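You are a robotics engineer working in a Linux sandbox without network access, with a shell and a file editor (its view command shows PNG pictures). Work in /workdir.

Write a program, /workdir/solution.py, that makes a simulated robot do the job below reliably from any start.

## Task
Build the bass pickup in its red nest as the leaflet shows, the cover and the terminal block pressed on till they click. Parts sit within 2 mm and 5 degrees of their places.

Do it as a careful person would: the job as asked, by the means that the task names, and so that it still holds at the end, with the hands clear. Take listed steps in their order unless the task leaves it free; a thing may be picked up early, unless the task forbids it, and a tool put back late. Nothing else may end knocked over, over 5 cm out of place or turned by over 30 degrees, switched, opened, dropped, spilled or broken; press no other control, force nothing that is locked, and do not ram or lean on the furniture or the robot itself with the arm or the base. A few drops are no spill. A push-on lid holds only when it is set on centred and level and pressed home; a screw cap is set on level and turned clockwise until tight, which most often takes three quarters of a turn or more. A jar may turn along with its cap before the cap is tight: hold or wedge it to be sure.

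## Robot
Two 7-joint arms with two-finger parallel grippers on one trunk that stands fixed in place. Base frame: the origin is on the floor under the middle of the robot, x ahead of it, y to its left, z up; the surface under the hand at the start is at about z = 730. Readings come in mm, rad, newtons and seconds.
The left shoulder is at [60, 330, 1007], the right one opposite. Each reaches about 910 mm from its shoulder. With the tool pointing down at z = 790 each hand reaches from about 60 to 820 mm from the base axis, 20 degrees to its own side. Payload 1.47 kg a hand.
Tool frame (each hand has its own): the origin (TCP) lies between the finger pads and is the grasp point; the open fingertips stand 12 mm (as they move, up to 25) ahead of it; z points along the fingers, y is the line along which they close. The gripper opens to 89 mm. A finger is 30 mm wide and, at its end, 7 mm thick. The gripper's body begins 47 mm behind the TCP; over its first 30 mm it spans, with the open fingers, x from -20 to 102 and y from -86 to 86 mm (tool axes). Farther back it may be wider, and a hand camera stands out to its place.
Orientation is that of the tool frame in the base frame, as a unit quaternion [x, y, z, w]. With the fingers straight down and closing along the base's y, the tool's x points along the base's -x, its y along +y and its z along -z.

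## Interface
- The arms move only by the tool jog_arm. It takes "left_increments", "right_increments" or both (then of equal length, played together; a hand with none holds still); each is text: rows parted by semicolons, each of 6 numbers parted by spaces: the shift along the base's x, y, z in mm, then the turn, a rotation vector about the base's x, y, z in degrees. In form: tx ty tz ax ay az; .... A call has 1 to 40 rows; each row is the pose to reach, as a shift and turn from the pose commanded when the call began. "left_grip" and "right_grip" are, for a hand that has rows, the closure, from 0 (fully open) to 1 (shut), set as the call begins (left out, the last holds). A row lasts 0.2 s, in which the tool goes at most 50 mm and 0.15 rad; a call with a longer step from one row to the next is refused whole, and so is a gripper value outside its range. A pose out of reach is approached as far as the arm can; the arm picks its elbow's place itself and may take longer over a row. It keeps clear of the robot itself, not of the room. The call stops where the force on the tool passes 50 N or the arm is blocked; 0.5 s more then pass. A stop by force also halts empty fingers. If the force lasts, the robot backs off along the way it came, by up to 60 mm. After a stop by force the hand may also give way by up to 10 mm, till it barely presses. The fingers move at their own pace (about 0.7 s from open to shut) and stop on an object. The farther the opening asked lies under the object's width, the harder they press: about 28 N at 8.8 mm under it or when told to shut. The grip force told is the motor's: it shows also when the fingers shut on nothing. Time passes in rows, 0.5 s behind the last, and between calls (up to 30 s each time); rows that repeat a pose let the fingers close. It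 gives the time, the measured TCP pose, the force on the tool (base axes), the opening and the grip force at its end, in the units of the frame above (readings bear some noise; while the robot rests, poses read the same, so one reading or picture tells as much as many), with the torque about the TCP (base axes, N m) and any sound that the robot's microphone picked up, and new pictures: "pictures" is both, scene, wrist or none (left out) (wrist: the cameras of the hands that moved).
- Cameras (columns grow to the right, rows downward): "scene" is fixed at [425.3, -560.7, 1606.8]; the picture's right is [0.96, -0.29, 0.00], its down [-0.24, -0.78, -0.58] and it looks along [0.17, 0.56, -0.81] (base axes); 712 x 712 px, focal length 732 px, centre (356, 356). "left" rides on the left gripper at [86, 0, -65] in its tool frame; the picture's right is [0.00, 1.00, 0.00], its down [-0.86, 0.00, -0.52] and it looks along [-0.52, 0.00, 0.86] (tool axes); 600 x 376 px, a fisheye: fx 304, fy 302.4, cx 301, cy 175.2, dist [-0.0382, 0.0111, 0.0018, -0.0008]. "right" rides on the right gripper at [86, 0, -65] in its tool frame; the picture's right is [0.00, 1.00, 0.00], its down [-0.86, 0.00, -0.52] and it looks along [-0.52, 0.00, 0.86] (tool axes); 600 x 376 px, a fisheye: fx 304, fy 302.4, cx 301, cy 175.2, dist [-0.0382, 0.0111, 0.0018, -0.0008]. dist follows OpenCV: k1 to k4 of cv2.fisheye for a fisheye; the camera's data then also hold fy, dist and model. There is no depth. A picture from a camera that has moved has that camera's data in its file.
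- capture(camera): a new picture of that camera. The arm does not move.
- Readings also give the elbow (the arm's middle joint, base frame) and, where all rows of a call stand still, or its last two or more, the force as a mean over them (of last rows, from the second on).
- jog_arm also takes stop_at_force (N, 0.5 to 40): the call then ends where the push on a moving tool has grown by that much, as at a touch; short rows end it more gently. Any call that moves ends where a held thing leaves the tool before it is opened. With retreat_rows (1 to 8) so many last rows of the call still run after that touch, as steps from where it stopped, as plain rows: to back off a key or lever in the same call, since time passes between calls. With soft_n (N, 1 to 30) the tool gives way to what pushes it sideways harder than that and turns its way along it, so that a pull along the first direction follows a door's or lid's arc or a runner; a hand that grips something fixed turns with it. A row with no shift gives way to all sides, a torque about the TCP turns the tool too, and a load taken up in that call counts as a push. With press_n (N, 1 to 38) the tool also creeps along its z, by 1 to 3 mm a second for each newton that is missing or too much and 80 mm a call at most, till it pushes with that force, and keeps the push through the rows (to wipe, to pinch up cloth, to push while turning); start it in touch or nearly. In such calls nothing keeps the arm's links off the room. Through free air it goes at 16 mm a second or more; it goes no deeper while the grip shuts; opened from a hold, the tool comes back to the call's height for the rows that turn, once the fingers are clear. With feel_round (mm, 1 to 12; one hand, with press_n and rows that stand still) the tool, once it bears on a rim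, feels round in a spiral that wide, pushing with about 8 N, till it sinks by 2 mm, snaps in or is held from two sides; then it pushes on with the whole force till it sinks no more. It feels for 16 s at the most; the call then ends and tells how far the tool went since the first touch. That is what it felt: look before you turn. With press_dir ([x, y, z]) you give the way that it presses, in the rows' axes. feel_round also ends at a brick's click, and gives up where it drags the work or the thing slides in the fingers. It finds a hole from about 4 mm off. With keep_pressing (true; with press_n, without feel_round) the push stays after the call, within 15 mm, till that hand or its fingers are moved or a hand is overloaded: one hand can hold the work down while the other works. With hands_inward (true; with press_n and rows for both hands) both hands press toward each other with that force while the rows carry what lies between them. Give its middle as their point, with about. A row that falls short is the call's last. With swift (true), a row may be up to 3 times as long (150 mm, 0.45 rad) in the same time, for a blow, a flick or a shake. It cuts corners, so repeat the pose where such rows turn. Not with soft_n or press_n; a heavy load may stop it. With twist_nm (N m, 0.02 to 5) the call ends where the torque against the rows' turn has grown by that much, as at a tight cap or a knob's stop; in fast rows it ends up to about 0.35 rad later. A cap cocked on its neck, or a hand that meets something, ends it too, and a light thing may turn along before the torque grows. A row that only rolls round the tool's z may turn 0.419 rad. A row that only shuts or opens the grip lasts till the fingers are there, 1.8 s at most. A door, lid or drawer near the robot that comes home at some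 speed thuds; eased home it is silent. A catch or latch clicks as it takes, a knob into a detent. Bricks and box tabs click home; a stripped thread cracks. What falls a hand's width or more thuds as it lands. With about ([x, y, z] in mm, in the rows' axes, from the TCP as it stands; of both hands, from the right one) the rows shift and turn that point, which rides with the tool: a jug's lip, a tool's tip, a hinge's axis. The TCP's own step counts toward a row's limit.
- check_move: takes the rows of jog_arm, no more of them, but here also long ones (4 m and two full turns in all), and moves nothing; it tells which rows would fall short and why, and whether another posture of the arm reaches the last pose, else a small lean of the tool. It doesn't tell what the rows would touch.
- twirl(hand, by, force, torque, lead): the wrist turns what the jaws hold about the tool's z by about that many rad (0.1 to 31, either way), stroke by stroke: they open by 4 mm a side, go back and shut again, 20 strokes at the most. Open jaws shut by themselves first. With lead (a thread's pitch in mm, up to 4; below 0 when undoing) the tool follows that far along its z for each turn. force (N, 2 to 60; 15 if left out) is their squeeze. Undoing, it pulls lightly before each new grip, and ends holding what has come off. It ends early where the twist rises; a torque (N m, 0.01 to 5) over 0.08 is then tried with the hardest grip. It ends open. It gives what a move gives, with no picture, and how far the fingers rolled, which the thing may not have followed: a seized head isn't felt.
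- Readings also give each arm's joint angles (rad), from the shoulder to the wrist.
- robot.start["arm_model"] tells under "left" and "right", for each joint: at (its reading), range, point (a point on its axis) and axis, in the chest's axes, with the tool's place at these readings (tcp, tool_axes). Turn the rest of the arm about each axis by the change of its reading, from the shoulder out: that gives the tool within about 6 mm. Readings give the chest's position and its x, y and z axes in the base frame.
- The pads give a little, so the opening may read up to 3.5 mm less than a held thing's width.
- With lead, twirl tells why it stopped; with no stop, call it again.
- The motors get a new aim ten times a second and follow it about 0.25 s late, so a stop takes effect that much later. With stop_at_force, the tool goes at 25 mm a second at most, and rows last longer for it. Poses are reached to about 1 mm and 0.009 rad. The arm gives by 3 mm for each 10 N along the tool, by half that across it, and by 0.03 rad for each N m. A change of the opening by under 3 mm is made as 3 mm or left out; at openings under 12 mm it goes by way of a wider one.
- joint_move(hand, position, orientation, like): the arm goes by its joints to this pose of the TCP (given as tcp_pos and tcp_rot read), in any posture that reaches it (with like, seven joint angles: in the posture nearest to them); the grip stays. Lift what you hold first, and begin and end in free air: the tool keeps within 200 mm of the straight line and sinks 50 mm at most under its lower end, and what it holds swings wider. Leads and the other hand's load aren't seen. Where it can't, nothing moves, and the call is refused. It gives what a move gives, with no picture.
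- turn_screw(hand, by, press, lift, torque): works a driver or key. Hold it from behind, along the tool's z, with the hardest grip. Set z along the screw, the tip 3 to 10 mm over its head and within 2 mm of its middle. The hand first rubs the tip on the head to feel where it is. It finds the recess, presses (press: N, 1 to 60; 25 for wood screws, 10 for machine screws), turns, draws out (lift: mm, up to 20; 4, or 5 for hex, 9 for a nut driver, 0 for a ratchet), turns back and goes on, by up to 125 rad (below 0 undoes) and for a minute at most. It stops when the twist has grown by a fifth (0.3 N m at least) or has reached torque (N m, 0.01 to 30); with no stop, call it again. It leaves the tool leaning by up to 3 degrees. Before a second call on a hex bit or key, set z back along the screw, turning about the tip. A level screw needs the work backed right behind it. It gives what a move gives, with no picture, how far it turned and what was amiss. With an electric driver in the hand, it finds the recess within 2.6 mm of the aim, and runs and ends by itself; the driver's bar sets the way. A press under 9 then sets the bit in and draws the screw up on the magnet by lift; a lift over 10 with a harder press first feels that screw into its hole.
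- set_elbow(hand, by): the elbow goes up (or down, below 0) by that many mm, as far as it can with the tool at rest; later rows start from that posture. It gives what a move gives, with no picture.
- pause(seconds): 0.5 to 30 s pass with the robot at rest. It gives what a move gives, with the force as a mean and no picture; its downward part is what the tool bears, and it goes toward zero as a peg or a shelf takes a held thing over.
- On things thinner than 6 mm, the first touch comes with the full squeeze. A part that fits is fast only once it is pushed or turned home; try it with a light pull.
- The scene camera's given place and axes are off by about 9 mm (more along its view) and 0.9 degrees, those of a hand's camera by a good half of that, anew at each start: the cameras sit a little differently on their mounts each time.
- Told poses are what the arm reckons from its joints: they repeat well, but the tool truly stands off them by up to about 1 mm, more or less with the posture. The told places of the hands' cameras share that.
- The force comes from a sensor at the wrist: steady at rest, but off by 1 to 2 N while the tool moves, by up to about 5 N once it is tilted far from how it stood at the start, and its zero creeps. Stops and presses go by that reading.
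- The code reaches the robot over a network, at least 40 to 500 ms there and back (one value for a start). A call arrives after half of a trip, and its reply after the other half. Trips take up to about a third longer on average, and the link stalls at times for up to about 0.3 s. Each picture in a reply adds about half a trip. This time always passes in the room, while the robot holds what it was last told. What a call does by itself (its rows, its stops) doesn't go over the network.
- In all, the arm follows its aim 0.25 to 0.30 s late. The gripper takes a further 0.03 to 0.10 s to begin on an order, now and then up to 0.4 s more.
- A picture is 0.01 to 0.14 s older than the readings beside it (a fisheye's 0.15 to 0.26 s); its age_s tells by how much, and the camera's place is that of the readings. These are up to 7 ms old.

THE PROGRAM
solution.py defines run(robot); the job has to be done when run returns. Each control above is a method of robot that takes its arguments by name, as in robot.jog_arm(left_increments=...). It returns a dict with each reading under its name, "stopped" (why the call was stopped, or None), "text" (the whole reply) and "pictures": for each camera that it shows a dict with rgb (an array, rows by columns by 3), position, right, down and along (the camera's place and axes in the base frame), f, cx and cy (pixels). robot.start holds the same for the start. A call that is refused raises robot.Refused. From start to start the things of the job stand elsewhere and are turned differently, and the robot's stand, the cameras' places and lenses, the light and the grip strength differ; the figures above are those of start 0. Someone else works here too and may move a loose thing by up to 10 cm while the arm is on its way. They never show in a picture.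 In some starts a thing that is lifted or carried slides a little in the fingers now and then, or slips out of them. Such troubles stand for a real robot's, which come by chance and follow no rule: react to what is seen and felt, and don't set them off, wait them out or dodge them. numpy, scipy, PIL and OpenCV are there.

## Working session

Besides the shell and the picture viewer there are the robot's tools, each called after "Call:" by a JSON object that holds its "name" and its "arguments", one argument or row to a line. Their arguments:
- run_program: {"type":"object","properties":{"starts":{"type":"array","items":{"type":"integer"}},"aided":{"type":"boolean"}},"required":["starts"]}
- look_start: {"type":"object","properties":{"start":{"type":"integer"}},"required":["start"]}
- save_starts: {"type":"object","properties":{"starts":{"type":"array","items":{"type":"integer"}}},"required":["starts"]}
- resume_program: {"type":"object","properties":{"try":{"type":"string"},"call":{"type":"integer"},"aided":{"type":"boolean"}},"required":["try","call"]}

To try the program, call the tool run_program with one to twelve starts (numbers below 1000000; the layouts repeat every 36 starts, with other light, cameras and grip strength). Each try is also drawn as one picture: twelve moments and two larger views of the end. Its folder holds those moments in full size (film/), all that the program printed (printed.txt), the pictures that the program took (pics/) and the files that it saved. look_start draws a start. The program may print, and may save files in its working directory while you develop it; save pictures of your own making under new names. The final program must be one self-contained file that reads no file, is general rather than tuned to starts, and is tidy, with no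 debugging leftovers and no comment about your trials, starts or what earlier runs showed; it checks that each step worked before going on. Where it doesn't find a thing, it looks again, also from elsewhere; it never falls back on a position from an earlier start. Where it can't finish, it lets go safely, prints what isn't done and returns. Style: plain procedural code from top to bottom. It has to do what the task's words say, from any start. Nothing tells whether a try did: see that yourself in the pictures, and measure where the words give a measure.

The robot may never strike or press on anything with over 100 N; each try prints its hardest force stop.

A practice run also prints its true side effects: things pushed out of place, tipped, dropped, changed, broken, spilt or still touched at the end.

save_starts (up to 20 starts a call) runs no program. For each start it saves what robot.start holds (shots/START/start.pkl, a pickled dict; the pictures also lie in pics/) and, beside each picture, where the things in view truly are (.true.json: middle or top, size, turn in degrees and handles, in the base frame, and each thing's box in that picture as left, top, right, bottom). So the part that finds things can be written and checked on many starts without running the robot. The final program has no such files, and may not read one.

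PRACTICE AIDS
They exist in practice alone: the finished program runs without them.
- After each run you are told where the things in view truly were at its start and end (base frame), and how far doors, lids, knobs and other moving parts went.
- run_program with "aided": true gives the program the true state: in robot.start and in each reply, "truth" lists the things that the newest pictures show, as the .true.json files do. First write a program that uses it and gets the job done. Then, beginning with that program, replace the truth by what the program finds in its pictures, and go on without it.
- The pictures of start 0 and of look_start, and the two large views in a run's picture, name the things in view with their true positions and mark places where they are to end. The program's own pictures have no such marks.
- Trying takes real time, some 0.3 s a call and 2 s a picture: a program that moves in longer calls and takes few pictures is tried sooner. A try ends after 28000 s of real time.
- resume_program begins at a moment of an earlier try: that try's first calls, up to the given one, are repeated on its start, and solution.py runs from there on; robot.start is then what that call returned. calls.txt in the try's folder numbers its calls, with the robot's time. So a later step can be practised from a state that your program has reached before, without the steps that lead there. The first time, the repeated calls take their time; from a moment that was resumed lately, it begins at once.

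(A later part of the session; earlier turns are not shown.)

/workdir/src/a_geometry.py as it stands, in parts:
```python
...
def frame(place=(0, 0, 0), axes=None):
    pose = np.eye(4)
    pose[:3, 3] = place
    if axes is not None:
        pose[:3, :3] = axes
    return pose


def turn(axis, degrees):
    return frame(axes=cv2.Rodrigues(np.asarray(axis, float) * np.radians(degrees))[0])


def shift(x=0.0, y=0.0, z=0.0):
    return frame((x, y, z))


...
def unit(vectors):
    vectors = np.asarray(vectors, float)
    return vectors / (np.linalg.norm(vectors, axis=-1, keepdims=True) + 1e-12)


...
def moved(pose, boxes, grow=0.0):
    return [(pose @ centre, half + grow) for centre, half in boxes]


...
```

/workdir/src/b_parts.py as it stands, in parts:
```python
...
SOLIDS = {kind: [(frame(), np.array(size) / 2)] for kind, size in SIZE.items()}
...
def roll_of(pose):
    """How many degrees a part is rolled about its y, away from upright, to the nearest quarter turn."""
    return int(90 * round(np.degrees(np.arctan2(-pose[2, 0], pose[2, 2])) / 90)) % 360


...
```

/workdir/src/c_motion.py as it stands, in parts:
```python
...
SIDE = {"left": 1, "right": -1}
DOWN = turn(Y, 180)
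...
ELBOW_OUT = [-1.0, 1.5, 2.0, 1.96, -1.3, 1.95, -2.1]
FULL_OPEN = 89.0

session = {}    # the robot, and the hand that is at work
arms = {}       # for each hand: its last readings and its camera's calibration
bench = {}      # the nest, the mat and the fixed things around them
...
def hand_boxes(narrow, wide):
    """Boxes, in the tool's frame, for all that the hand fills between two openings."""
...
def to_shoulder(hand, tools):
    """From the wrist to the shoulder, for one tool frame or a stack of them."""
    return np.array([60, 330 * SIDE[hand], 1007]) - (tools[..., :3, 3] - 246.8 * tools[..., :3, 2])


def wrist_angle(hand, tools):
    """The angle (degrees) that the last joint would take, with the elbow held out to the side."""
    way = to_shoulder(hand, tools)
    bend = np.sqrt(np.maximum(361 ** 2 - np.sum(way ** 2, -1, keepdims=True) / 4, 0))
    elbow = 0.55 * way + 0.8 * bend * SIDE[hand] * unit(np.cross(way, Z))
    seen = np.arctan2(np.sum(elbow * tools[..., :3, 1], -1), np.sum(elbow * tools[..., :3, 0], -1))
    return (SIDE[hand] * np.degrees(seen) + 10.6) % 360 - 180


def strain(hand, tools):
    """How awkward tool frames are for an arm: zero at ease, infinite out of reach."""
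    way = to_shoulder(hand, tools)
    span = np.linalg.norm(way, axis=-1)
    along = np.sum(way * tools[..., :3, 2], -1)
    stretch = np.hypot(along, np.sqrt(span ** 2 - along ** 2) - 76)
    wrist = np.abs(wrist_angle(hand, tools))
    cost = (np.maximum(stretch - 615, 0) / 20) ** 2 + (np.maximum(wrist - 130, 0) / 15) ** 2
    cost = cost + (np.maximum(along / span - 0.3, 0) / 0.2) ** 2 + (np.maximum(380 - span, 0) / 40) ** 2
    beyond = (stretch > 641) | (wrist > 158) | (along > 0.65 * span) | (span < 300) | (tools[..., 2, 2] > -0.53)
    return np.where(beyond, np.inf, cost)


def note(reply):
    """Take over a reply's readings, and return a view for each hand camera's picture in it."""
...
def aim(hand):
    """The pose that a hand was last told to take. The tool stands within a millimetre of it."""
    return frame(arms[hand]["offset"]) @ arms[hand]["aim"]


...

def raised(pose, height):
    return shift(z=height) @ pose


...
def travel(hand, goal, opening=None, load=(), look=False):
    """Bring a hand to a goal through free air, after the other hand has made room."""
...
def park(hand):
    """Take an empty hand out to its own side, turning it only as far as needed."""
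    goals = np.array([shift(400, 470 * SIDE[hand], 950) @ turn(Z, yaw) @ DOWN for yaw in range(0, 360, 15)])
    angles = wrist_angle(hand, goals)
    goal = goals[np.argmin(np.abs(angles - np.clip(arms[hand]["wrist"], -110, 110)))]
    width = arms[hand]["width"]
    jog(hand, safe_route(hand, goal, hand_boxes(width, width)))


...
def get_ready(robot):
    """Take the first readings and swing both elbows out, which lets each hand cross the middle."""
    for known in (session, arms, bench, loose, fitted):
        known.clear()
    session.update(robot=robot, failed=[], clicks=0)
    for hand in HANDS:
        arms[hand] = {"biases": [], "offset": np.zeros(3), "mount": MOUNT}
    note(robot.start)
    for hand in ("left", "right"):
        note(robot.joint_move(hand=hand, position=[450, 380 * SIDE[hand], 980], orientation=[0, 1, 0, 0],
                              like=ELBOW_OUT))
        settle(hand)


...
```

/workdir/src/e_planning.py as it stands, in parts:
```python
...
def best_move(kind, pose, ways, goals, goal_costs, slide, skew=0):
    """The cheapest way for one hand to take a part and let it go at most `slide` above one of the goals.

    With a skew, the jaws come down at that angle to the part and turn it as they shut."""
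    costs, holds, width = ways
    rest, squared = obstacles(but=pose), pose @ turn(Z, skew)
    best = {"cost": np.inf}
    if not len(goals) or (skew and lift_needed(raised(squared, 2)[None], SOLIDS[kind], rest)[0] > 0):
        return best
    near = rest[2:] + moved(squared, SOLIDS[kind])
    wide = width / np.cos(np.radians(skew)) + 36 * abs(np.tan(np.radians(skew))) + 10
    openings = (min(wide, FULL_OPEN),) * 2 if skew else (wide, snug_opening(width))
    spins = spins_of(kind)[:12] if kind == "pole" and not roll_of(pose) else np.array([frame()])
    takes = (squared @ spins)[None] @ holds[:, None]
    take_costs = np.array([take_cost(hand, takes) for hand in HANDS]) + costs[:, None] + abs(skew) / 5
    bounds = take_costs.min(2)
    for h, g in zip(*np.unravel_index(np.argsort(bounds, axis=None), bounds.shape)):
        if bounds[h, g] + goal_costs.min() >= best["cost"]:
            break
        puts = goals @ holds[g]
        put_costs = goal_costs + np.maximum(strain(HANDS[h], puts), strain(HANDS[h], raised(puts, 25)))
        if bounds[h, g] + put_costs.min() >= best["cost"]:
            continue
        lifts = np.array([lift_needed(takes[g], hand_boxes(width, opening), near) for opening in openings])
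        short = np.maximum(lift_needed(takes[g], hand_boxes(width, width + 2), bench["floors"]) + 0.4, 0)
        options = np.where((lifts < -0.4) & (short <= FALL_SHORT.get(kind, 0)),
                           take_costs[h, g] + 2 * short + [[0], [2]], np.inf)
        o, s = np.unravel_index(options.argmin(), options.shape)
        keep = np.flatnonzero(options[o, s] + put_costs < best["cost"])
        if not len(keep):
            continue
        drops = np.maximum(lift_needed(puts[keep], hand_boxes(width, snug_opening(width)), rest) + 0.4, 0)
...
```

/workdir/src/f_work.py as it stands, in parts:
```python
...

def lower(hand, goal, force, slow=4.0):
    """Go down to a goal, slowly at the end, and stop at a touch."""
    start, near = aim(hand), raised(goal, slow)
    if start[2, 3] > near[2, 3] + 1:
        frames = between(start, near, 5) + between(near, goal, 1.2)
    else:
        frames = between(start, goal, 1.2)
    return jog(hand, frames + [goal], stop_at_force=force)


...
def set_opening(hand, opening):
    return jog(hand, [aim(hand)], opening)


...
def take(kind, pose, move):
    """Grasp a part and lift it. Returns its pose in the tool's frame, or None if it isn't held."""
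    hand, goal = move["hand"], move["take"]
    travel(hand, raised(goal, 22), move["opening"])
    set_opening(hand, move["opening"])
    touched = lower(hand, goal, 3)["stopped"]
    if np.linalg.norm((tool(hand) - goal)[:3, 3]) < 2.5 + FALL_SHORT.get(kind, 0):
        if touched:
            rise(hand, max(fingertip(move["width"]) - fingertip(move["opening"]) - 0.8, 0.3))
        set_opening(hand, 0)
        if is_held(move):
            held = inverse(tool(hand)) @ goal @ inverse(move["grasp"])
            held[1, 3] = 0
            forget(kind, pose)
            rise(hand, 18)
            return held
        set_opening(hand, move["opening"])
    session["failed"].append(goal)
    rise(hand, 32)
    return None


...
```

View /workdir/start0/pics/000_scene.png

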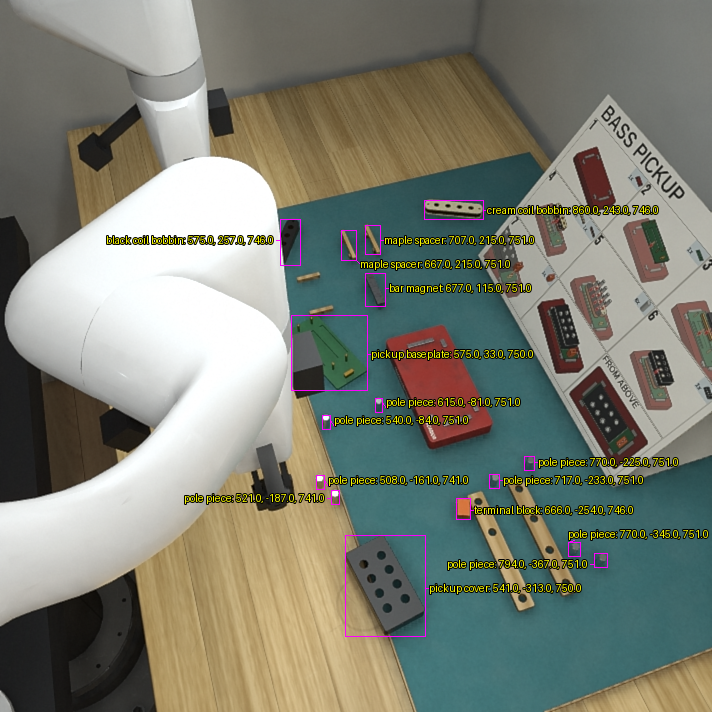

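```bash
cd /workdir && cat lg.py dv.py t_plan.py summ.py mkstate.py; ls runs shots | head -120
```

```text
# replay helpers for logged runs
exec(open('/workdir/dv.py').read())
import json,copy
_idx={}
def pic_file(run,v):
    if run not in _idx:
        _idx[run]=[(f[:-5]+'.png',json.load(open(f))) for f in sorted(glob.glob(run+'/pics/*.json')) if 'true' not in f and 'scene' not in f]
    p=(v['told']@MOUNT)[:3,3]
    c=[(np.linalg.norm(np.array(j['position'])-p),f) for f,j in _idx[run] if v['hand'] in f]
    return min(c)[1]
def fill(run,v):
    if isinstance(v,dict) and 'told' in v and 'fx' in v:
        v=dict(v); v['rgb']=cv2.imread(pic_file(run,v))[...,::-1].copy(); v['light']=(v['rgb'].astype(np.float32)/255)**2.2
        return v
    if isinstance(v,list) and v and isinstance(v[0],dict): return [fill(run,x) for x in v]
    return v
def getlog(run): return pickle.load(open(run+'/log.pkl','rb'))
def restore(run,e):
    a,b,l,f,args=copy.deepcopy(e['state'])
    for d,s in ((arms,a),(bench,b),(loose,l),(fitted,f)): d.clear(); d.update(s)
    return [fill(run,x) for x in args]
def rundir(n,s): return '/workdir/runs/%03d_start%d'%(n,s)
def show(ims,cols,name='a'): mont(ims,'/workdir/v/%s.png'%name,cols)
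def overlay(v,point,mm,items,size=400,gam=0.7):
    """items: (model, pose, hiders, colour)"""
    C=camera(v); back=inverse(C); p=carry(back,point); uv=to_pixels(v,p); s=size/(2*mm*304/np.linalg.norm(p))
    im=crop(v,point,mm,size,gam,C)
    for model,pose,hid,col in items:
        P=back@pose
        m=model if hid is None else visible_edges(v,model,P,moved(back@view_tool(v),finger_shadows(v['width']))+moved(back,hid))
        if not len(m): continue
        for q in (uv-to_pixels(v,edge_places(m,P)[0]))*s+size/2:
            if np.abs(q).max()<3000: cv2.circle(im,(int(q[0]*8),int(q[1]*8)),9,col,-1,cv2.LINE_AA,3)
    return im
exec(open('/workdir/lib.py').read())
import pickle,glob,time
from mont import mont
RUNS=sorted(glob.glob('/workdir/runs/00[89]_*'))
def load(run):
    D=pickle.load(open(run+'/data.pkl','rb'))
    for v in D: v['light']=(v['rgb'].astype(np.float32)/255)**2.2
    return D
def crop(v,point,mm,size=200,gam=0.8,cam=None):
    C=v['told']@MOUNT if cam is None else cam; p=carry(inverse(C),point); uv=to_pixels(v,p); s=size/(2*mm*304/np.linalg.norm(p))
    M=np.array([[-1/s,0,uv[0]+size/2/s],[0,-1/s,uv[1]+size/2/s]])
    im=cv2.warpAffine(v['rgb'],M,(size,size),flags=cv2.INTER_CUBIC|cv2.WARP_INVERSE_MAP)
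    return ((im/255)**gam*255).astype(np.uint8)[...,::-1].copy()
def setup(D,verbose=True):
    for h in HANDS: arms[h]={'biases':[],'offset':np.zeros(3),'mount':MOUNT,'tint':mat_tint([v for v in D if v['hand']==h and v['tag']=='survey'])}
    N={}; S={}
    n0=rough_nest([v for v in D if v['tag']=='survey'])
    for h in HANDS:
        V=[v for v in D if v['hand']==h and v['tag'] in('survey','nest')]
        N[h],S[h]=calibrate(h,V,n0)
    bench.clear(); loose.clear(); fitted.clear()
    bench['nest']=N['right'].copy(); bench['nest'][:3,3]=(N['right'][:3,3]+N['left'][:3,3])/2
    for h in HANDS: arms[h]['offset']=bench['nest'][:3,3]-N[h][:3,3]
    V=[v for v in D if v['tag'] in('survey','nest')]
    map_bench(V)
    if verbose:
        m=lambda h:np.r_[(inverse(MOUNT)@arms[h]['mount'])[:3,3],turn_between(frame(),inverse(MOUNT)@arms[h]['mount'])]
        print('nest',bench['nest'][:3,3],'%.2f %.2f'%(heading(N['right'][:3,0]),heading(N['left'][:3,0])),'off',arms['left']['offset'],'share %.2f %.2f'%(S['right'],S['left']),m('right'),m('left'))
    return V
def drawfit(view,model,pose,size=300,hiders=(),pad=10,gam=0.7):
    back=inverse(camera(view)); P=back@pose
    m=visible_edges(view,model,P,moved(back@view_tool(view),finger_shadows(view['width']))+moved(back,hiders))
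    if not len(m): return np.zeros((size,size,3),np.uint8)
    uv=to_pixels(view,edge_places(m,P)[0]); lo=uv.min(0)-pad; hi=uv.max(0)+pad; sc=size/(hi-lo).max()
    M=np.array([[-1/sc,0,hi[0]],[0,-1/sc,hi[1]]])
    im=cv2.warpAffine(view['rgb'],M,tuple(((hi-lo)*sc).astype(int)),flags=cv2.INTER_CUBIC|cv2.WARP_INVERSE_MAP)
    im=((im/255)**gam*255).astype(np.uint8)[...,::-1].copy()
    for q in (hi-uv)*sc: cv2.circle(im,(int(q[0]*8),int(q[1]*8)),6,(0,255,255),-1,cv2.LINE_AA,3)
    return im

from tr import truth
def start_truth(run,D):
    T={}
    for t in truth(int(run.split('start')[1])%36)+[t for v in D[:10] for t in v['truth']]: T[(t['name'],tuple(t['centre']))]=t
    return list(T.values())
exec(open('lib.py').read())
from tr import truth
import sys,time
def dry(s):
    session.clear(); session['failed']=[]; out=[]; t0=time.process_time()
    for h in HANDS: arms[h]=dict(arms.get(h,{'offset':np.zeros(3)}),told=shift(400,470*SIDE[h],950)@DOWN)
    for name in SEATS:
        k=kind_of(name); line=name[:3]; odd=False
        if not loose.get(k): out.append(name+' missing'); fitted[name]=SEATS[name]; continue
        pose=loose[k][0]
        for it in range(6):
            m=plan(name,pose)
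            if not m: line+=' FAIL'; odd=True; loose[k].pop(0); fitted[name]=SEATS[name]; break
            session['hand']=m['hand']; put=m['goal']@m['grasp']; arms[m['hand']]['told']=put
            sk=heading((inverse(pose)@m['take']@inverse(m['grasp']))[:3,0]) if k!='pole' else 0
            line+=' %s%d/%d(%.0f,d%.0f%s%s)'%(m['hand'][0].upper(),lean(-m['take'][:3,2])*np.sign(m['take'][2,0]),lean(-put[:3,2])*np.sign(put[2,0]),m['cost'],m['drop'],',sk%d'%round(sk) if abs(sk)>1 else '',',x' if m['width']!=SIZE[k][1] else '')
            if m.get('seat'): loose[k].pop(0); fitted[name]=SEATS[name]; odd|=m['cost']>7; break
            odd=True; pose=m['goal']; r=roll_of(pose); pose=shift(*pose[:2,3],bench['nest'][2,3]-NEST_HEIGHT+half_height(k,turn(Y,r)))@turn(Z,heading(pose[:3,1])-90)@turn(Y,r); loose[k][0]=pose
        else: line+=' LOOP'; loose[k].pop(0); fitted[name]=SEATS[name]
        if odd: out.append(line)
    print(s,bench['nest'][:2,3].round(),'%.0fs'%(time.process_time()-t0),' | '.join(out))
if __name__=='__main__':
  for s in map(int,sys.argv[1:]):
    world_from_truth(truth(s)); dry(s)
# one line per part from the logs
import sys,re,glob
for d in sys.argv[1:]:
    print('==',d); line=''
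    for l in open(d+'/log.txt'):
        t=l[:7].strip(); b=l[7:].strip(); b=b.split(' ',1)[1].strip() if ' ' in b else b
        f=lambda s:[float(x) for x in re.findall(r'-?\d+\.?\d*',s)]
        br=re.findall(r'\[([^\]]*)\]',b)
        if b.startswith('take'):
            w=b.split(); line+=' T(%s t%s c%s%s%s)'%(w[2][0],w[4],w[6],'' if w[12]=='True' else ' stage',' FAIL' if 'FAILED' in b else '')
        elif b.startswith('examine'): line+=' xNONE' if 'NONE' in b else ' x' if max(map(abs,f(br[1])))<4 else ' xMOVED'
        elif b.startswith('sight_held'): v=f(br[0]); line+=' h%s'%b.split()[-1][1:]+('(%.1f,%.1f,%.1f)'%(v[0],v[2],v[4]) if max(abs(v[0]),abs(v[2]),abs(v[4]))>1.5 else '')
        elif b.startswith('lower'): line+=' v%s%.1f'%('T' if 'touch' in b else '',f(br[0])[2])
        elif b.startswith('!'):
            if 'first touch' in b: line+=' feel[%s]%s'%(br[0].replace(' ',''),'' if 'sank' in b else '?'+b[1:30].split('{')[0].strip())
            elif 'heard' not in b: line+=' !'+b[1:60].split(' F ')[0].strip()+'!'
            if 'heard' in b: line+=' HEARD-'+re.search(r"heard': '([^']*)",b).group(1)
        elif b.startswith('feel_in'): v=f(br[0]); line+=' %s(%.1f,%.1f,%.1f/%s)'%('in' if 'True' in b else 'NOTIN',*v,b.split()[-1])
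        elif b.startswith('sight_fitted'): v=f(br[0]); line+=' fit(%.1f,%.1f,%.1f;%.1f,%.1f)%s'%(*v[:5],b.split()[-1][1:])
        elif b.startswith('install'): print(t.split('.')[0],b[8:-11].replace(' True','').replace(' bobbin',''),':',line); line=''
        elif b.startswith('plan'): line+=' noplan' if not line.endswith('noplan') else ''
        elif b.split()[:1] and b.split()[0] in('search_near','set_down','press_home','insert','map_parts','note','put'): line+=' '+(b[:40] if b[0]!='m' else 'MAP')
        elif 'Error' in l or b.startswith('cpu'): print(l.strip()[:200])
# mkstate.py run start call-id  -> writes state.py holding the logged state nearest before that view id
import sys,base64,zlib
exec(open('/workdir/lg.py').read())
run=rundir(int(sys.argv[1]),int(sys.argv[2])); cid=int(sys.argv[3])
L=getlog(run)
E=[e for e in L if isinstance(e['state'][4][0],dict) and e['state'][4][0].get('id')==cid]
blob=base64.b64encode(zlib.compress(pickle.dumps([(e['fn'],e['state'],e['result']) for e in E]))).decode()
open('/workdir/state.py','w').write('\n\nimport pickle,base64,zlib\nSTATE=pickle.loads(zlib.decompress(base64.b64decode(%r)))\n'%blob+'''
def load_state(robot):
    for d,s in zip((arms,bench,loose,fitted),STATE[0][1]): d.clear(); d.update(s)
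    session.update(robot=robot,failed=[],hand=STATE[0][1][4][0]['hand']); note(robot.start)
np.set_printoptions(precision=2, suppress=True, linewidth=200)
''')
print([e['fn'] for e in E])
runs:
002_start1
004_start9
005_start10
006_start10
006_start46
007_start10
007_start46
007_start82
008_start17
008_start2
009_start104
009_start107
009_start39
009_start43
009_start47
009_start49
009_start57
009_start65
009_start70
009_start80
009_start87
009_start98
010_start110
010_start122
011_start122
012_start122
013_start144
013_start145
013_start146
013_start147
013_start148
013_start149
013_start150
013_start151
014_start148

shots:
0
1
10
11
12
13
14
15
16
17
18
19
2
20
21
22
23
24
25
26
27
28
29
3
30
31
32
33
34
35
36
37
4
5
6
7
72
73
8
9
```

```bash
cd /workdir && cat tr.py dev_world.py; head -c 1500 shots/1/pics/000_scene.true.json; echo; cat lib.py | head -20
```

```text
import json,glob,pickle
def truth(s):
    T={}
    for c in ('scene','left','right'):
        for t in json.load(open(f'/workdir/shots/{s}/pics/000_{c}.true.json'))['things']:
            k=(t['name'],tuple(t['centre']))
            T[k]=t
    return list(T.values())
# development helper: fill the world model from the truth list
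def world_from_truth(T):
    mag=[t for t in T if t['name']=='bar magnet'][0]['centre']
    n=np.array([mag[0]+25.5,mag[1]-191.3,760.0])
    bench['nest']=shift(*n)@turn(Z,-90)
    bench['floors']=[box(650,0,600,729.7,1200,2000),box(n[0]+130,n[1],729.7,739.7,600,800)]
    bench['racks']=[box(n[0]-15,n[1]-238,740,748,24,154),box(n[0]+40,n[1]-238,740,748,24,154),
        box(n[0]-110,n[1]+170,740,748,44,10),box(n[0]-110,n[1]+240,740,748,44,10)]
    bench['leaflet']=[(shift(n[0]+160,n[1],740)@turn(Y,30)@shift(50,0,150),np.array([50,210,150.]))]
    loose.clear(); fitted.clear()
    g=level_grid(WORK,743,2.0); bench['bare']=np.float32(2*ndimage.distance_transform_edt(on_mat(g)))
    for t in T:
        k=truth_kind(t)
        if k: loose.setdefault(k,[]).append(truth_pose(t))
def truth_kind(t):
    for w,k in (('baseplate','baseplate'),('magnet','magnet'),('spacer','spacer'),('black','black'),('cream','cream'),('pole','pole'),('cover','cover'),('block','block')):
        if w in t['name']: return k
def truth_pose(t):
    k=truth_kind(t); c=np.array(t['centre'],float); yaw=t['yaw']
    if k=='baseplate': return shift(c[0],c[1],max(c[2]-7.5,742.2))@turn(Z,yaw)
    if k=='pole' and t['tilt']>45: return shift(c[0],c[1],734.2)@turn(Y,90)
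    if k=='block':
        r=t['tilt']; return shift(c[0],c[1],t['foot_top_z'][0]-.3+(6 if r==90 else 7.5))@turn(Z,yaw+180)@turn(Y,r)
    if t['tilt']>1: return shift(c[0],c[1],max(c[2],739.7+SIZE[k][2]/2))@turn(Z,yaw)
    return shift(c[0],c[1],t['foot_top_z'][0]-.3+SIZE[k][2]/2)@turn(Z,yaw)
{"time_s": 0.0, "things": [{"name": "pickup baseplate", "centre": [457.0, 234.0, 748.0], "size": [126.0, 54.0, 20.0], "yaw": 57.0, "tilt": 8, "foot_top_z": [730.0, 765.0], "box": [233, 401, 297, 439]}, {"name": "bar magnet", "centre": [627.0, 265.0, 751.0], "size": [62.0, 12.0, 6.0], "yaw": -90.0, "tilt": 0, "foot_top_z": [748.0, 754.0], "box": [360, 391, 381, 405]}, {"name": "maple spacer", "centre": [617.0, 365.0, 751.0], "size": [62.0, 6.0, 6.0], "yaw": -90.0, "tilt": 0, "foot_top_z": [748.0, 754.0], "box": [336, 377, 351, 390]}, {"name": "maple spacer", "centre": [657.0, 365.0, 751.0], "size": [62.0, 6.0, 6.0], "yaw": -90.0, "tilt": 0, "foot_top_z": [748.0, 754.0], "box": [360, 375, 375, 388]}, {"name": "black coil bobbin", "centre": [703.0, 445.0, 746.0], "size": [95.0, 22.0, 13.0], "yaw": -94.0, "tilt": 0, "foot_top_z": [740.0, 753.0], "box": [364, 361, 390, 381]}, {"name": "cream coil bobbin", "centre": [805.0, 379.0, 746.0], "size": [95.0, 22.0, 13.0], "yaw": -179.0, "tilt": 0, "foot_top_z": [740.0, 753.0], "box": [420, 368, 474, 382]}, {"name": "pole piece", "centre": [631.0, -40.0, 751.0], "size": [9.0, 9.0, 22.0], "yaw": 41.0, "tilt": 0, "foot_top_z": [740.0, 762.0], "box": [452, 448, 460, 468]}, {"name": "pole piece", "centre": [721.0, -12.0, 751.0], "size": [9.0, 9.0, 22.0], "yaw": -112.0, "tilt": 0, "foot_top_z": [740.0, 762.0], "box": [507, 435, 515, 453]}, {"name": "pole piece", "centre": [509.0, 0.0, 751.0], "size": [9.0, 9.0, 22.0], "yaw": -156.0, "tilt": 0,
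import glob as _g
for _f in sorted(_g.glob('/workdir/src/*.py')): exec(compile(open(_f).read(),_f,'exec'))
exec(open('/workdir/dev_world.py').read())
np.set_printoptions(precision=2,suppress=True,linewidth=200)
```

```bash
cd /workdir && python3 summ.py runs/013_start1{44,45,46,47,48,49,51} | cut -c1-260
```

```text
== runs/013_start144
97 baseplate :  !the arm was blocked! MAP !the arm was blocked! x v0.7 T(r t0 c1.5) h.50 h.50 v1.0 feel[0.3,-0.2,0.0] in(0.4,-0.1,-0.6/0.0) fit(0.5,-0.1,-0.1;-0.1,1.0).38
254 spacer 1 False :  x v0.2 T(l t-0 c4.4 stage) !the held thing left the tool! set_down spacer False search_near spacer True !the arm was blocked! x v0.1 T(r t7 c2.4 FAIL) x v0.1 T(r t14 c5.4 FAIL) x v-0.2 T(r t-0 c6.2 FAIL) x v-0.1 T(r t7 c7.1 FAIL) x v0.1 T
258.2 c120 cpu 11
== runs/013_start145
124 baseplate False :  MAP noplan x noplan x noplan x noplan x noplan x noplan x noplan MAP noplan x noplan x noplan x noplan x noplan x noplan x noplan
130.9 c38 cpu 27
== runs/013_start146
131 baseplate False :  MAP noplan x noplan x noplan x noplan x noplan x noplan x noplan MAP noplan x noplan x noplan x noplan x noplan x noplan x noplan
135.7 c38 cpu 26
== runs/013_start147
126 baseplate False :  MAP noplan x noplan x noplan x noplan x noplan x noplan x noplan MAP noplan x noplan x noplan x noplan x noplan x noplan x noplan
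131.3 c38 cpu 25
== runs/013_start148
121 baseplate False :  !the arm was blocked (upper arm on something outside)! !the arm was blocked! !the arm was blocked (forearm on something outside)! !the arm was blocked! MAP noplan x noplan x noplan x noplan x noplan x noplan x noplan !the arm was blocked
126.9 c38 cpu 27
== runs/013_start149
104 baseplate :  MAP x v-0.2 T(l t7 c1.4) h.41 h.46 vT1.6 feel[-0.2,1.8,-0.3]? in(-0.3,1.9,-0.4/0.0) fit(0.0,-0.1,0.1;0.2,-0.7).54
129 spacer 1 :  x v-0.1 T(l t14 c3.8) h.61 h.68 v1.5 feel[-1.3,0.7,-0.1] in(-1.3,0.6,-0.4/0.0) fit(-0.2,-0.1,-0.2;-0.0,-0.3).58
162 spacer 2 :  x v0.5 T(l t-0 c0.3) h.65 h.61 vT2.2 feel[0.5,0.9,-0.2] in(0.8,0.9,-1.0/0.0) fit(-0.2,0.1,-0.2;-0.0,-0.4).53
196 magnet :  x v0.6 T(l t-0 c1.2) h.59 h.62 vT0.2 feel[-1.5,-1.1,-0.1] in(-1.5,-0.8,-1.5/0.0) fit(-0.3,-0.2,-1.3;-0.0,1.3).65
268 cream :  x v-0.6 T(r t40 c21.9 stage) h.95 vT3.5 set_down cream True x v-0.2 T(l t8 c1.4) h.88 h.88 vT10.3 feel[-0.4,-1.1,0.8]? in(0.3,-1.2,1.8/0.0) fit(0.7,-0.6,0.2;-0.1,-0.8).93
291 black :  x v-0.3 T(l t1 c1.8) h.37 h.33 vT9.4 feel[-0.3,0.2,-8.5] in(0.2,-0.1,4.0/4.9) fit(0.4,0.2,0.4;0.0,-0.5).46
314 pole 1 :  x v0.3 T(l t7 c3.1) h.48 h.57 v0.2 in(0.4,0.2,2.5/3.7) fit(0.0,-0.1,0.4;0.0,0.0).69
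336 pole 2 :  x v-0.1 T(l t7 c2.9) h.61 h.54 vT0.7 in(0.4,0.2,2.9/3.7) fit(-0.0,0.1,0.7;0.0,0.0).62
359 pole 3 :  x v-0.1 T(l t7 c3.3) h.62 h.66 v0.3 in(-0.1,-0.3,2.5/3.7) fit(-0.0,0.1,0.7;0.0,0.0).55
386 pole 4 :  x v0.2 T(r t7 c3.6) h.62 h.65 v-0.1 in(-0.0,0.3,4.5/6.1) fit(0.1,0.1,-1.2;0.0,0.0).62
409 pole 5 :  x v0.2 T(r t7 c3.6) h.58 h.59 v1.0 in(0.3,0.1,6.0/6.6) fit(-0.1,-0.1,0.0;0.0,0.0).56
433 pole 6 :  x v-0.4 T(r t7 c3.4) h.57 h.58 v1.3 in(0.1,0.2,7.4/7.5) fit(0.0,0.0,-1.3;0.0,0.0).52
456 pole 7 :  x v-0.4 T(r t7 c3.1) h.58 h.58 v0.3 in(0.3,0.1,5.0/6.2) fit(0.0,-0.0,-1.4;0.0,0.0).61
479 pole 8 :  x v0.2 T(r t7 c2.9) h.62 h.63 v-0.3 in(0.0,-0.3,1.9/3.7) fit(-0.1,-0.2,0.4;0.0,0.0).43
550 cover False :  noplan x noplan x noplan x noplan x noplan x noplan x noplan MAP noplan x noplan x noplan x noplan x noplan x noplan x noplan
555.2 c242 cpu 37
== runs/013_start151
157 baseplate :  MAP xNONE search_near baseplate False MAP xMOVED xMOVED x v0.1 T(l t0 c1.6) h.22 h.28 vT4.5 feel[-4.2,-2.5,-1.5]? in(-3.9,-3.0,1.1/0.0) fit(-0.6,-0.8,0.3;-0.1,0.6).25
359 spacer 1 :  x v0.2 T(l t-0 c0.3) h.69 h.65 vT5.7 feel[0.1,-3.9,-1.9]? feel[-6.8,-1.3,1.6]? NOTIN(-6.6,-5.9,3.7/0.0) h.68 h.66 vT4.8 feel[-1.4,0.5,0.4]? feel[-3.2,-4.2,0.7]? NOTIN(-4.1,-4.1,4.3/0.0) h.65 h.66 vT4.8 feel[-2.2,-0.9,0.6]? feel[0.0,-5.5,0.1]? N
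2050 spacer 2 False :  x v-0.7 T(l t-0 c0.3) h.56 h.52 vT6.1 feel[-0.8,-2.6,-0.2]? feel[-4.8,-8.6,-0.1]? NOTIN(-5.9,-11.4,3.7/0.0) h.55 h.59 vT5.4 feel[-0.8,-3.0,-0.2]? feel[-2.4,6.5,0.3]? NOTIN(-2.6,3.1,4.1/0.0) h.62 h.49 vT5.6 feel[-0.3,-2.6,-0.2]? feel[-3.4
2054.7 c463 cpu 29
```

```bash
cd /workdir && grep -n -B4 -A6 "left the tool" runs/013_start144/log.txt runs/013_start150/log.txt | cut -c1-220; python3 summ.py runs/013_start150 | cut -c1-330; grep -l "left the tool" runs/*/printed.txt runs/*/calls.txt 2>/dev/null; ls runs/013_start150; sed -n 1,3p runs/013_start150/calls.txt | cut -c1-300
```

```text
runs/013_start144/log.txt-18-  97.0 c29 install baseplate True ==========
runs/013_start144/log.txt-19- 104.5 c31 examine spacer #31 [667.15 216.83 750.39] d[-1.86  1.11 -0.4 ] lean 0
runs/013_start144/log.txt-20- 109.6 c34 lower free left [ 0.42 -0.95  0.19] F [ 0.4 -0.2  0.1]
runs/013_start144/log.txt-21- 112.7 c36 take spacer left tilt -0 cost 4.4 drop 0.0 open 16 seat False w 5.7 
runs/013_start144/log.txt:22: 114.7 c37    ! the held thing left the tool  F [ 0.6  0.3 -0.4] w 0.0
runs/013_start144/log.txt-23- 114.7 c37 set_down spacer False
runs/013_start144/log.txt-24- 118.6 c39 search_near spacer True
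runs/013_start144/log.txt-25- 122.8 c40    ! the arm was blocked  F [-0.4 -0.5  0.2] w 88.8
runs/013_start144/log.txt-26- 127.3 c41 examine spacer #41 [636.36 110.09 750.8 ] d[-0.4  -0.38 -0.22] lean 0
runs/013_start144/log.txt-27- 132.4 c44 lower free left [0.06 0.42 0.15] F [-0.3 -0.5  0.1]
runs/013_start144/log.txt-28- 136.6 c47 take spacer right tilt 7 cost 2.4 drop 0.0 open 16 seat True w 15.9 FAILED
--
runs/013_start150/log.txt-16- 103.0 c28 install baseplate True ==========
runs/013_start150/log.txt-17- 106.0 c29 examine spacer #29 [616.58 266.09 750.22] d[ 0.41  0.74 -0.29] lean 0
runs/013_start150/log.txt-18- 110.5 c32 lower free left [ 0.12 -0.07 -0.8 ] F [0.1 0.1 0.5]
runs/013_start150/log.txt-19- 113.2 c34 take spacer left tilt -0 cost 0.9 drop 0.0 open 16 seat True w 5.5 
runs/013_start150/log.txt:20: 115.7 c35    ! the held thing left the tool  F [0.2 0.2 0.1] w 0.0
runs/013_start150/log.txt-21- 115.7 c35 insert spacer 1 lost
runs/013_start150/log.txt-22- 119.1 c37 search_near spacer True
runs/013_start150/log.txt-23- 121.2 c38 examine spacer #38 [642.49 127.09 741.87] d[ 0.37  5.87 -8.56] lean 0
runs/013_start150/log.txt-24- 122.8 c39 examine spacer #39 [641.91 127.38 741.41] d[-0.58  0.28 -0.45] lean 0
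runs/013_start150/log.txt-25- 127.3 c42 lower free left [ 0.29  0.29 -0.4 ] F [0.  0.1 0. ]
runs/013_start150/log.txt-26- 129.7 c44 take spacer left tilt 7 cost 2.9 drop 0.0 open 16 seat True w 5.5 
== runs/013_start150
103 baseplate :  MAP x v-0.4 T(l t0 c0.3) h.45 h.42 v0.8 feel[-0.6,-0.4,0.9]? in(-0.4,-0.1,0.3/0.0) fit(-0.1,-0.5,-0.3;0.2,-0.2).49
147 spacer 1 :  x v-0.8 T(l t-0 c0.9) !the held thing left the tool! insert spacer 1 lost search_near spacer True xMOVED x v-0.4 T(l t7 c2.9) h.52 h.60 v0.5 feel[-1.1,0.0,0.5] in(-1.1,0.5,-1.0/0.0) fit(-0.0,0.2,-0.8;-0.0,-0.5).50
186 spacer 2 :  x v0.1 T(l t-0 c0.3) h.53 h.55 vT2.2 feel[-0.4,-0.1,-2.1]? in(-0.4,-0.3,-1.4/0.0) fit(-0.1,0.3,-1.3;-0.1,0.5).57
212 magnet :  x v0.1 T(l t-0 c0.3) h.45 h.49 vT2.3 feel[0.6,0.4,0.1] in(0.9,0.3,-0.7/0.0) fit(-0.3,0.0,-0.8;-0.0,0.2).53
257 cream :  x v-0.1 T(r t33 c11.5) h.95 h.95 vT10.5 feel[-1.4,0.9,0.0]? in(-1.0,0.9,-1.0/0.0) fit(0.0,0.2,-0.1;-0.1,0.0).94
307 black :  x x v-0.3 T(l t1 c1.5) h.35 h.25 vT9.2 feel[-0.7,-2.1,0.0]? in(-0.5,-2.9,4.0/4.9) fit(0.5,-0.4,0.8;0.2,-0.4).35
331 pole 1 :  x v-0.1 T(l t-0 c1.9) h.48 h.58 v1.4 in(0.2,-0.3,3.6/3.7) fit(-0.0,-0.0,0.3;0.0,0.0).48
359 pole 2 :  x v0.0 T(l t-0 c2.2) h.59 h.67 v0.3 in(0.4,-0.0,2.5/3.7) fit(0.0,-0.1,-0.4;0.0,0.0).57
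410 pole 3 :  x v-0.5 T(r t-0 c2.1) h.61 h.54 vT5.3 feel[-0.6,2.0,0.1] feel[-0.8,-2.4,0.1] NOTIN(-0.9,0.0,7.5/3.7) h.70 vT1.4 in(0.1,0.2,3.6/3.7) fit(0.0,0.0,0.4;0.0,0.0).75
433 pole 4 :  x v0.1 T(r t-0 c2.1) h.60 h.66 v0.4 in(-0.1,0.2,2.6/3.7) fit(0.1,0.0,13.8;0.0,0.0).39
462 pole 5 :  x v0.3 T(r t7 c3.1) h.48 h.49 vT18.1 feel[1.8,2.5,-15.5] in(1.7,2.5,3.6/2.8) fit(-0.0,-0.0,-0.1;0.0,0.0).55
487 pole 6 :  x v-0.3 T(r t-0 c2.1) h.70 h.69 v1.5 in(0.5,0.4,3.8/3.7) fit(0.1,0.1,-0.7;0.0,0.0).65
510 pole 7 :  x v-0.4 T(r t-0 c2.1) h.59 h.56 vT1.7 in(0.8,0.0,4.0/3.7) fit(0.0,-0.0,-0.5;0.0,0.0).70
533 pole 8 :  x v0.1 T(r t-0 c2.1) h.61 h.62 v0.5 in(0.3,-0.1,2.7/3.7) fit(0.0,0.1,0.0;0.0,0.0).43
607 cover False :  noplan x noplan x noplan x noplan x noplan x noplan x noplan MAP noplan x noplan x noplan x noplan x noplan x noplan x noplan
611.7 c247 cpu 41
runs/007_start10/printed.txt
calls.txt
film
film.png
log.pkl
log.txt
pics
printed.txt
solution.py
1 4.3 s joint_move
2 8.8 s joint_move
3 12.8 s jog_arm
```

```bash
cd /workdir && rm -rf src_old2 && cp -r src src_old2 && python3 - <<'EOF'
import re
def sub(path, old, new, n=1):
    s=open(path).read(); assert s.count(old)>=1, (path, old[:60]); 
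    if n==1: assert s.count(old)==1, (path, old[:60], s.count(old))
    open(path,'w').write(s.replace(old,new))
c='src/c_motion.py'
sub(c,'''FULL_OPEN = 89.0
''','''FULL_OPEN = 89.0
ELBOW_ROOM = 695.0    # how far to the side of the nest an elbow may go, for the room's wall
''')
sub(c,'''def wrist_angle(hand, tools):
    """The angle (degrees) that the last joint would take, with the elbow held out to the side."""
    way = to_shoulder(hand, tools)
    bend = np.sqrt(np.maximum(361 ** 2 - np.sum(way ** 2, -1, keepdims=True) / 4, 0))
    elbow = 0.55 * way + 0.8 * bend * SIDE[hand] * unit(np.cross(way, Z))
''','''def to_elbow(hand, tools, outward):
    """From the wrist to the elbow, when that share of the arm's bend points out to the side."""
    way = to_shoulder(hand, tools)
    bend = np.sqrt(np.maximum(361 ** 2 - np.sum(way ** 2, -1, keepdims=True) / 4, 0))
    return 0.55 * way + outward * bend * SIDE[hand] * unit(np.cross(way, Z))


def elbow_room(hand, tools):
    """How much farther out the elbow could go."""
    out = 330 + SIDE[hand] * (to_elbow(hand, tools, 0.92) - to_shoulder(hand, tools))[..., 1]
    return ELBOW_ROOM + (SIDE[hand] * bench["nest"][1, 3] if "nest" in bench else -130) - out


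def wrist_angle(hand, tools):
    """The angle (degrees) that the last joint would take, with the elbow held out to the side."""
    elbow = to_elbow(hand, tools, 0.8)
''')
sub(c,'''    wrist = np.abs(wrist_angle(hand, tools))
    cost = (np.maximum(stretch - 615, 0) / 20) ** 2 + (np.maximum(wrist - 130, 0) / 15) ** 2
    cost = cost + (np.maximum(along / span - 0.3, 0) / 0.2) ** 2 + (np.maximum(380 - span, 0) / 40) ** 2
    beyond = (stretch > 641) | (wrist > 158) | (along > 0.65 * span) | (span < 300) | (tools[..., 2, 2] > -0.53)
    return np.where(beyond, np.inf, cost)''','''    wrist, room = np.abs(wrist_angle(hand, tools)), elbow_room(hand, tools)
    cost = sum(np.maximum(excess, 0) ** 2 for excess in (
        (stretch - 615) / 20, (wrist - 130) / 15, (along / span - 0.3) / 0.2, (380 - span) / 40, (20 - room) / 12))
    beyond = (stretch > 641) | (wrist > 158) | (along > 0.65 * span) | (span < 300) | (room < 0)
    return np.where(beyond | (tools[..., 2, 2] > -0.53), np.inf, cost)''')
sub(c,'''def raised(pose, height):
    return shift(z=height) @ pose''','''def raised(pose, height, up=Z):
    return frame(height * up) @ pose''')
sub(c,'''    goals = np.array([shift(400, 470 * SIDE[hand], 950) @ turn(Z, yaw) @ DOWN for yaw in range(0, 360, 15)])
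    angles = wrist_angle(hand, goals)
    goal = goals[np.argmin(np.abs(angles - np.clip(arms[hand]["wrist"], -110, 110)))]
''','''    goals = np.array([shift(x, y * SIDE[hand], 950) @ turn(Z, yaw) @ DOWN
                      for x, y, yaw in product((420, 490, 560), (470, 420, 370, 320), range(0, 360, 15))])
    turning = np.abs(wrist_angle(hand, goals) - arms[hand]["wrist"])
    goal = goals[np.argmin(strain(hand, goals) + turning / 40 + goals[:, 0, 3] / 150 - np.abs(goals[:, 1, 3]) / 50)]
''')
sub(c,'''    for hand in ("left", "right"):
        note(robot.joint_move(hand=hand, position=[450, 380 * SIDE[hand], 980], orientation=[0, 1, 0, 0],
                              like=ELBOW_OUT))''','''    for hand, place in (("right", [480, -370, 980]), ("left", [540, 200, 980])):
        note(robot.joint_move(hand=hand, position=place, orientation=[0, 1, 0, 0], like=ELBOW_OUT))''')
e='src/e_planning.py'
sub(e,'''    near = rest[2:] + moved(squared, SOLIDS[kind])
''','')
sub(e,'hand_boxes(width, opening), near)','hand_boxes(width, opening), rest[2:])')
f='src/f_work.py'
sub(f,'''def lower(hand, goal, force, slow=4.0):
    """Go down to a goal, slowly at the end, and stop at a touch."""
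    start, near = aim(hand), raised(goal, slow)
    if start[2, 3] > near[2, 3] + 1:''','''def lower(hand, goal, force, slow=4.0, up=Z):
    """Go down to a goal, slowly at the end, and stop at a touch."""
    start, near = aim(hand), raised(goal, slow, up)
    if (start - near)[:3, 3] @ up > 1:''')
sub(f,'''    hand, goal = move["hand"], move["take"]
    travel(hand, raised(goal, 22), move["opening"])
    set_opening(hand, move["opening"])
    touched = lower(hand, goal, 3)["stopped"]''','''    hand, goal, up = move["hand"], move["take"], (pose @ turn(Y, -roll_of(pose)))[:3, 2]
    travel(hand, raised(goal, 22, up), move["opening"])
    set_opening(hand, move["opening"])
    touched = lower(hand, goal, 3, up=up)["stopped"]''')
EOF
grep -n "WORK" src/*.py | cut -c1-150
```

```text
src/d_vision.py:240:WORK, TABLE = (340, 960, -640, 620), 730.0
src/d_vision.py:244:    score, pose = match(views, "red", (176, 90), level_grid(WORK, TABLE + MAT_HEIGHT + NEST_HEIGHT, 3.0))[0]
src/d_vision.py:297:    return sample(bench["bare"], (points[..., 1::-1] - (WORK[2], WORK[0])) / 2)
src/d_vision.py:303:    grid = level_grid(WORK, level, 2.0)
src/d_vision.py:319:    grid = level_grid(WORK, level + REST_HEIGHT, 2.0)
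src/d_vision.py:337:    return x - reach, min(x + reach, WORK[1]), y - reach, y + reach
src/d_vision.py:475:        found = [pose for score, pose in candidates(views, kind, WORK, wanted) if score > 0.25] if wanted else []
src/d_vision.py:478:    map_poles(views, WORK, 0.45)
```

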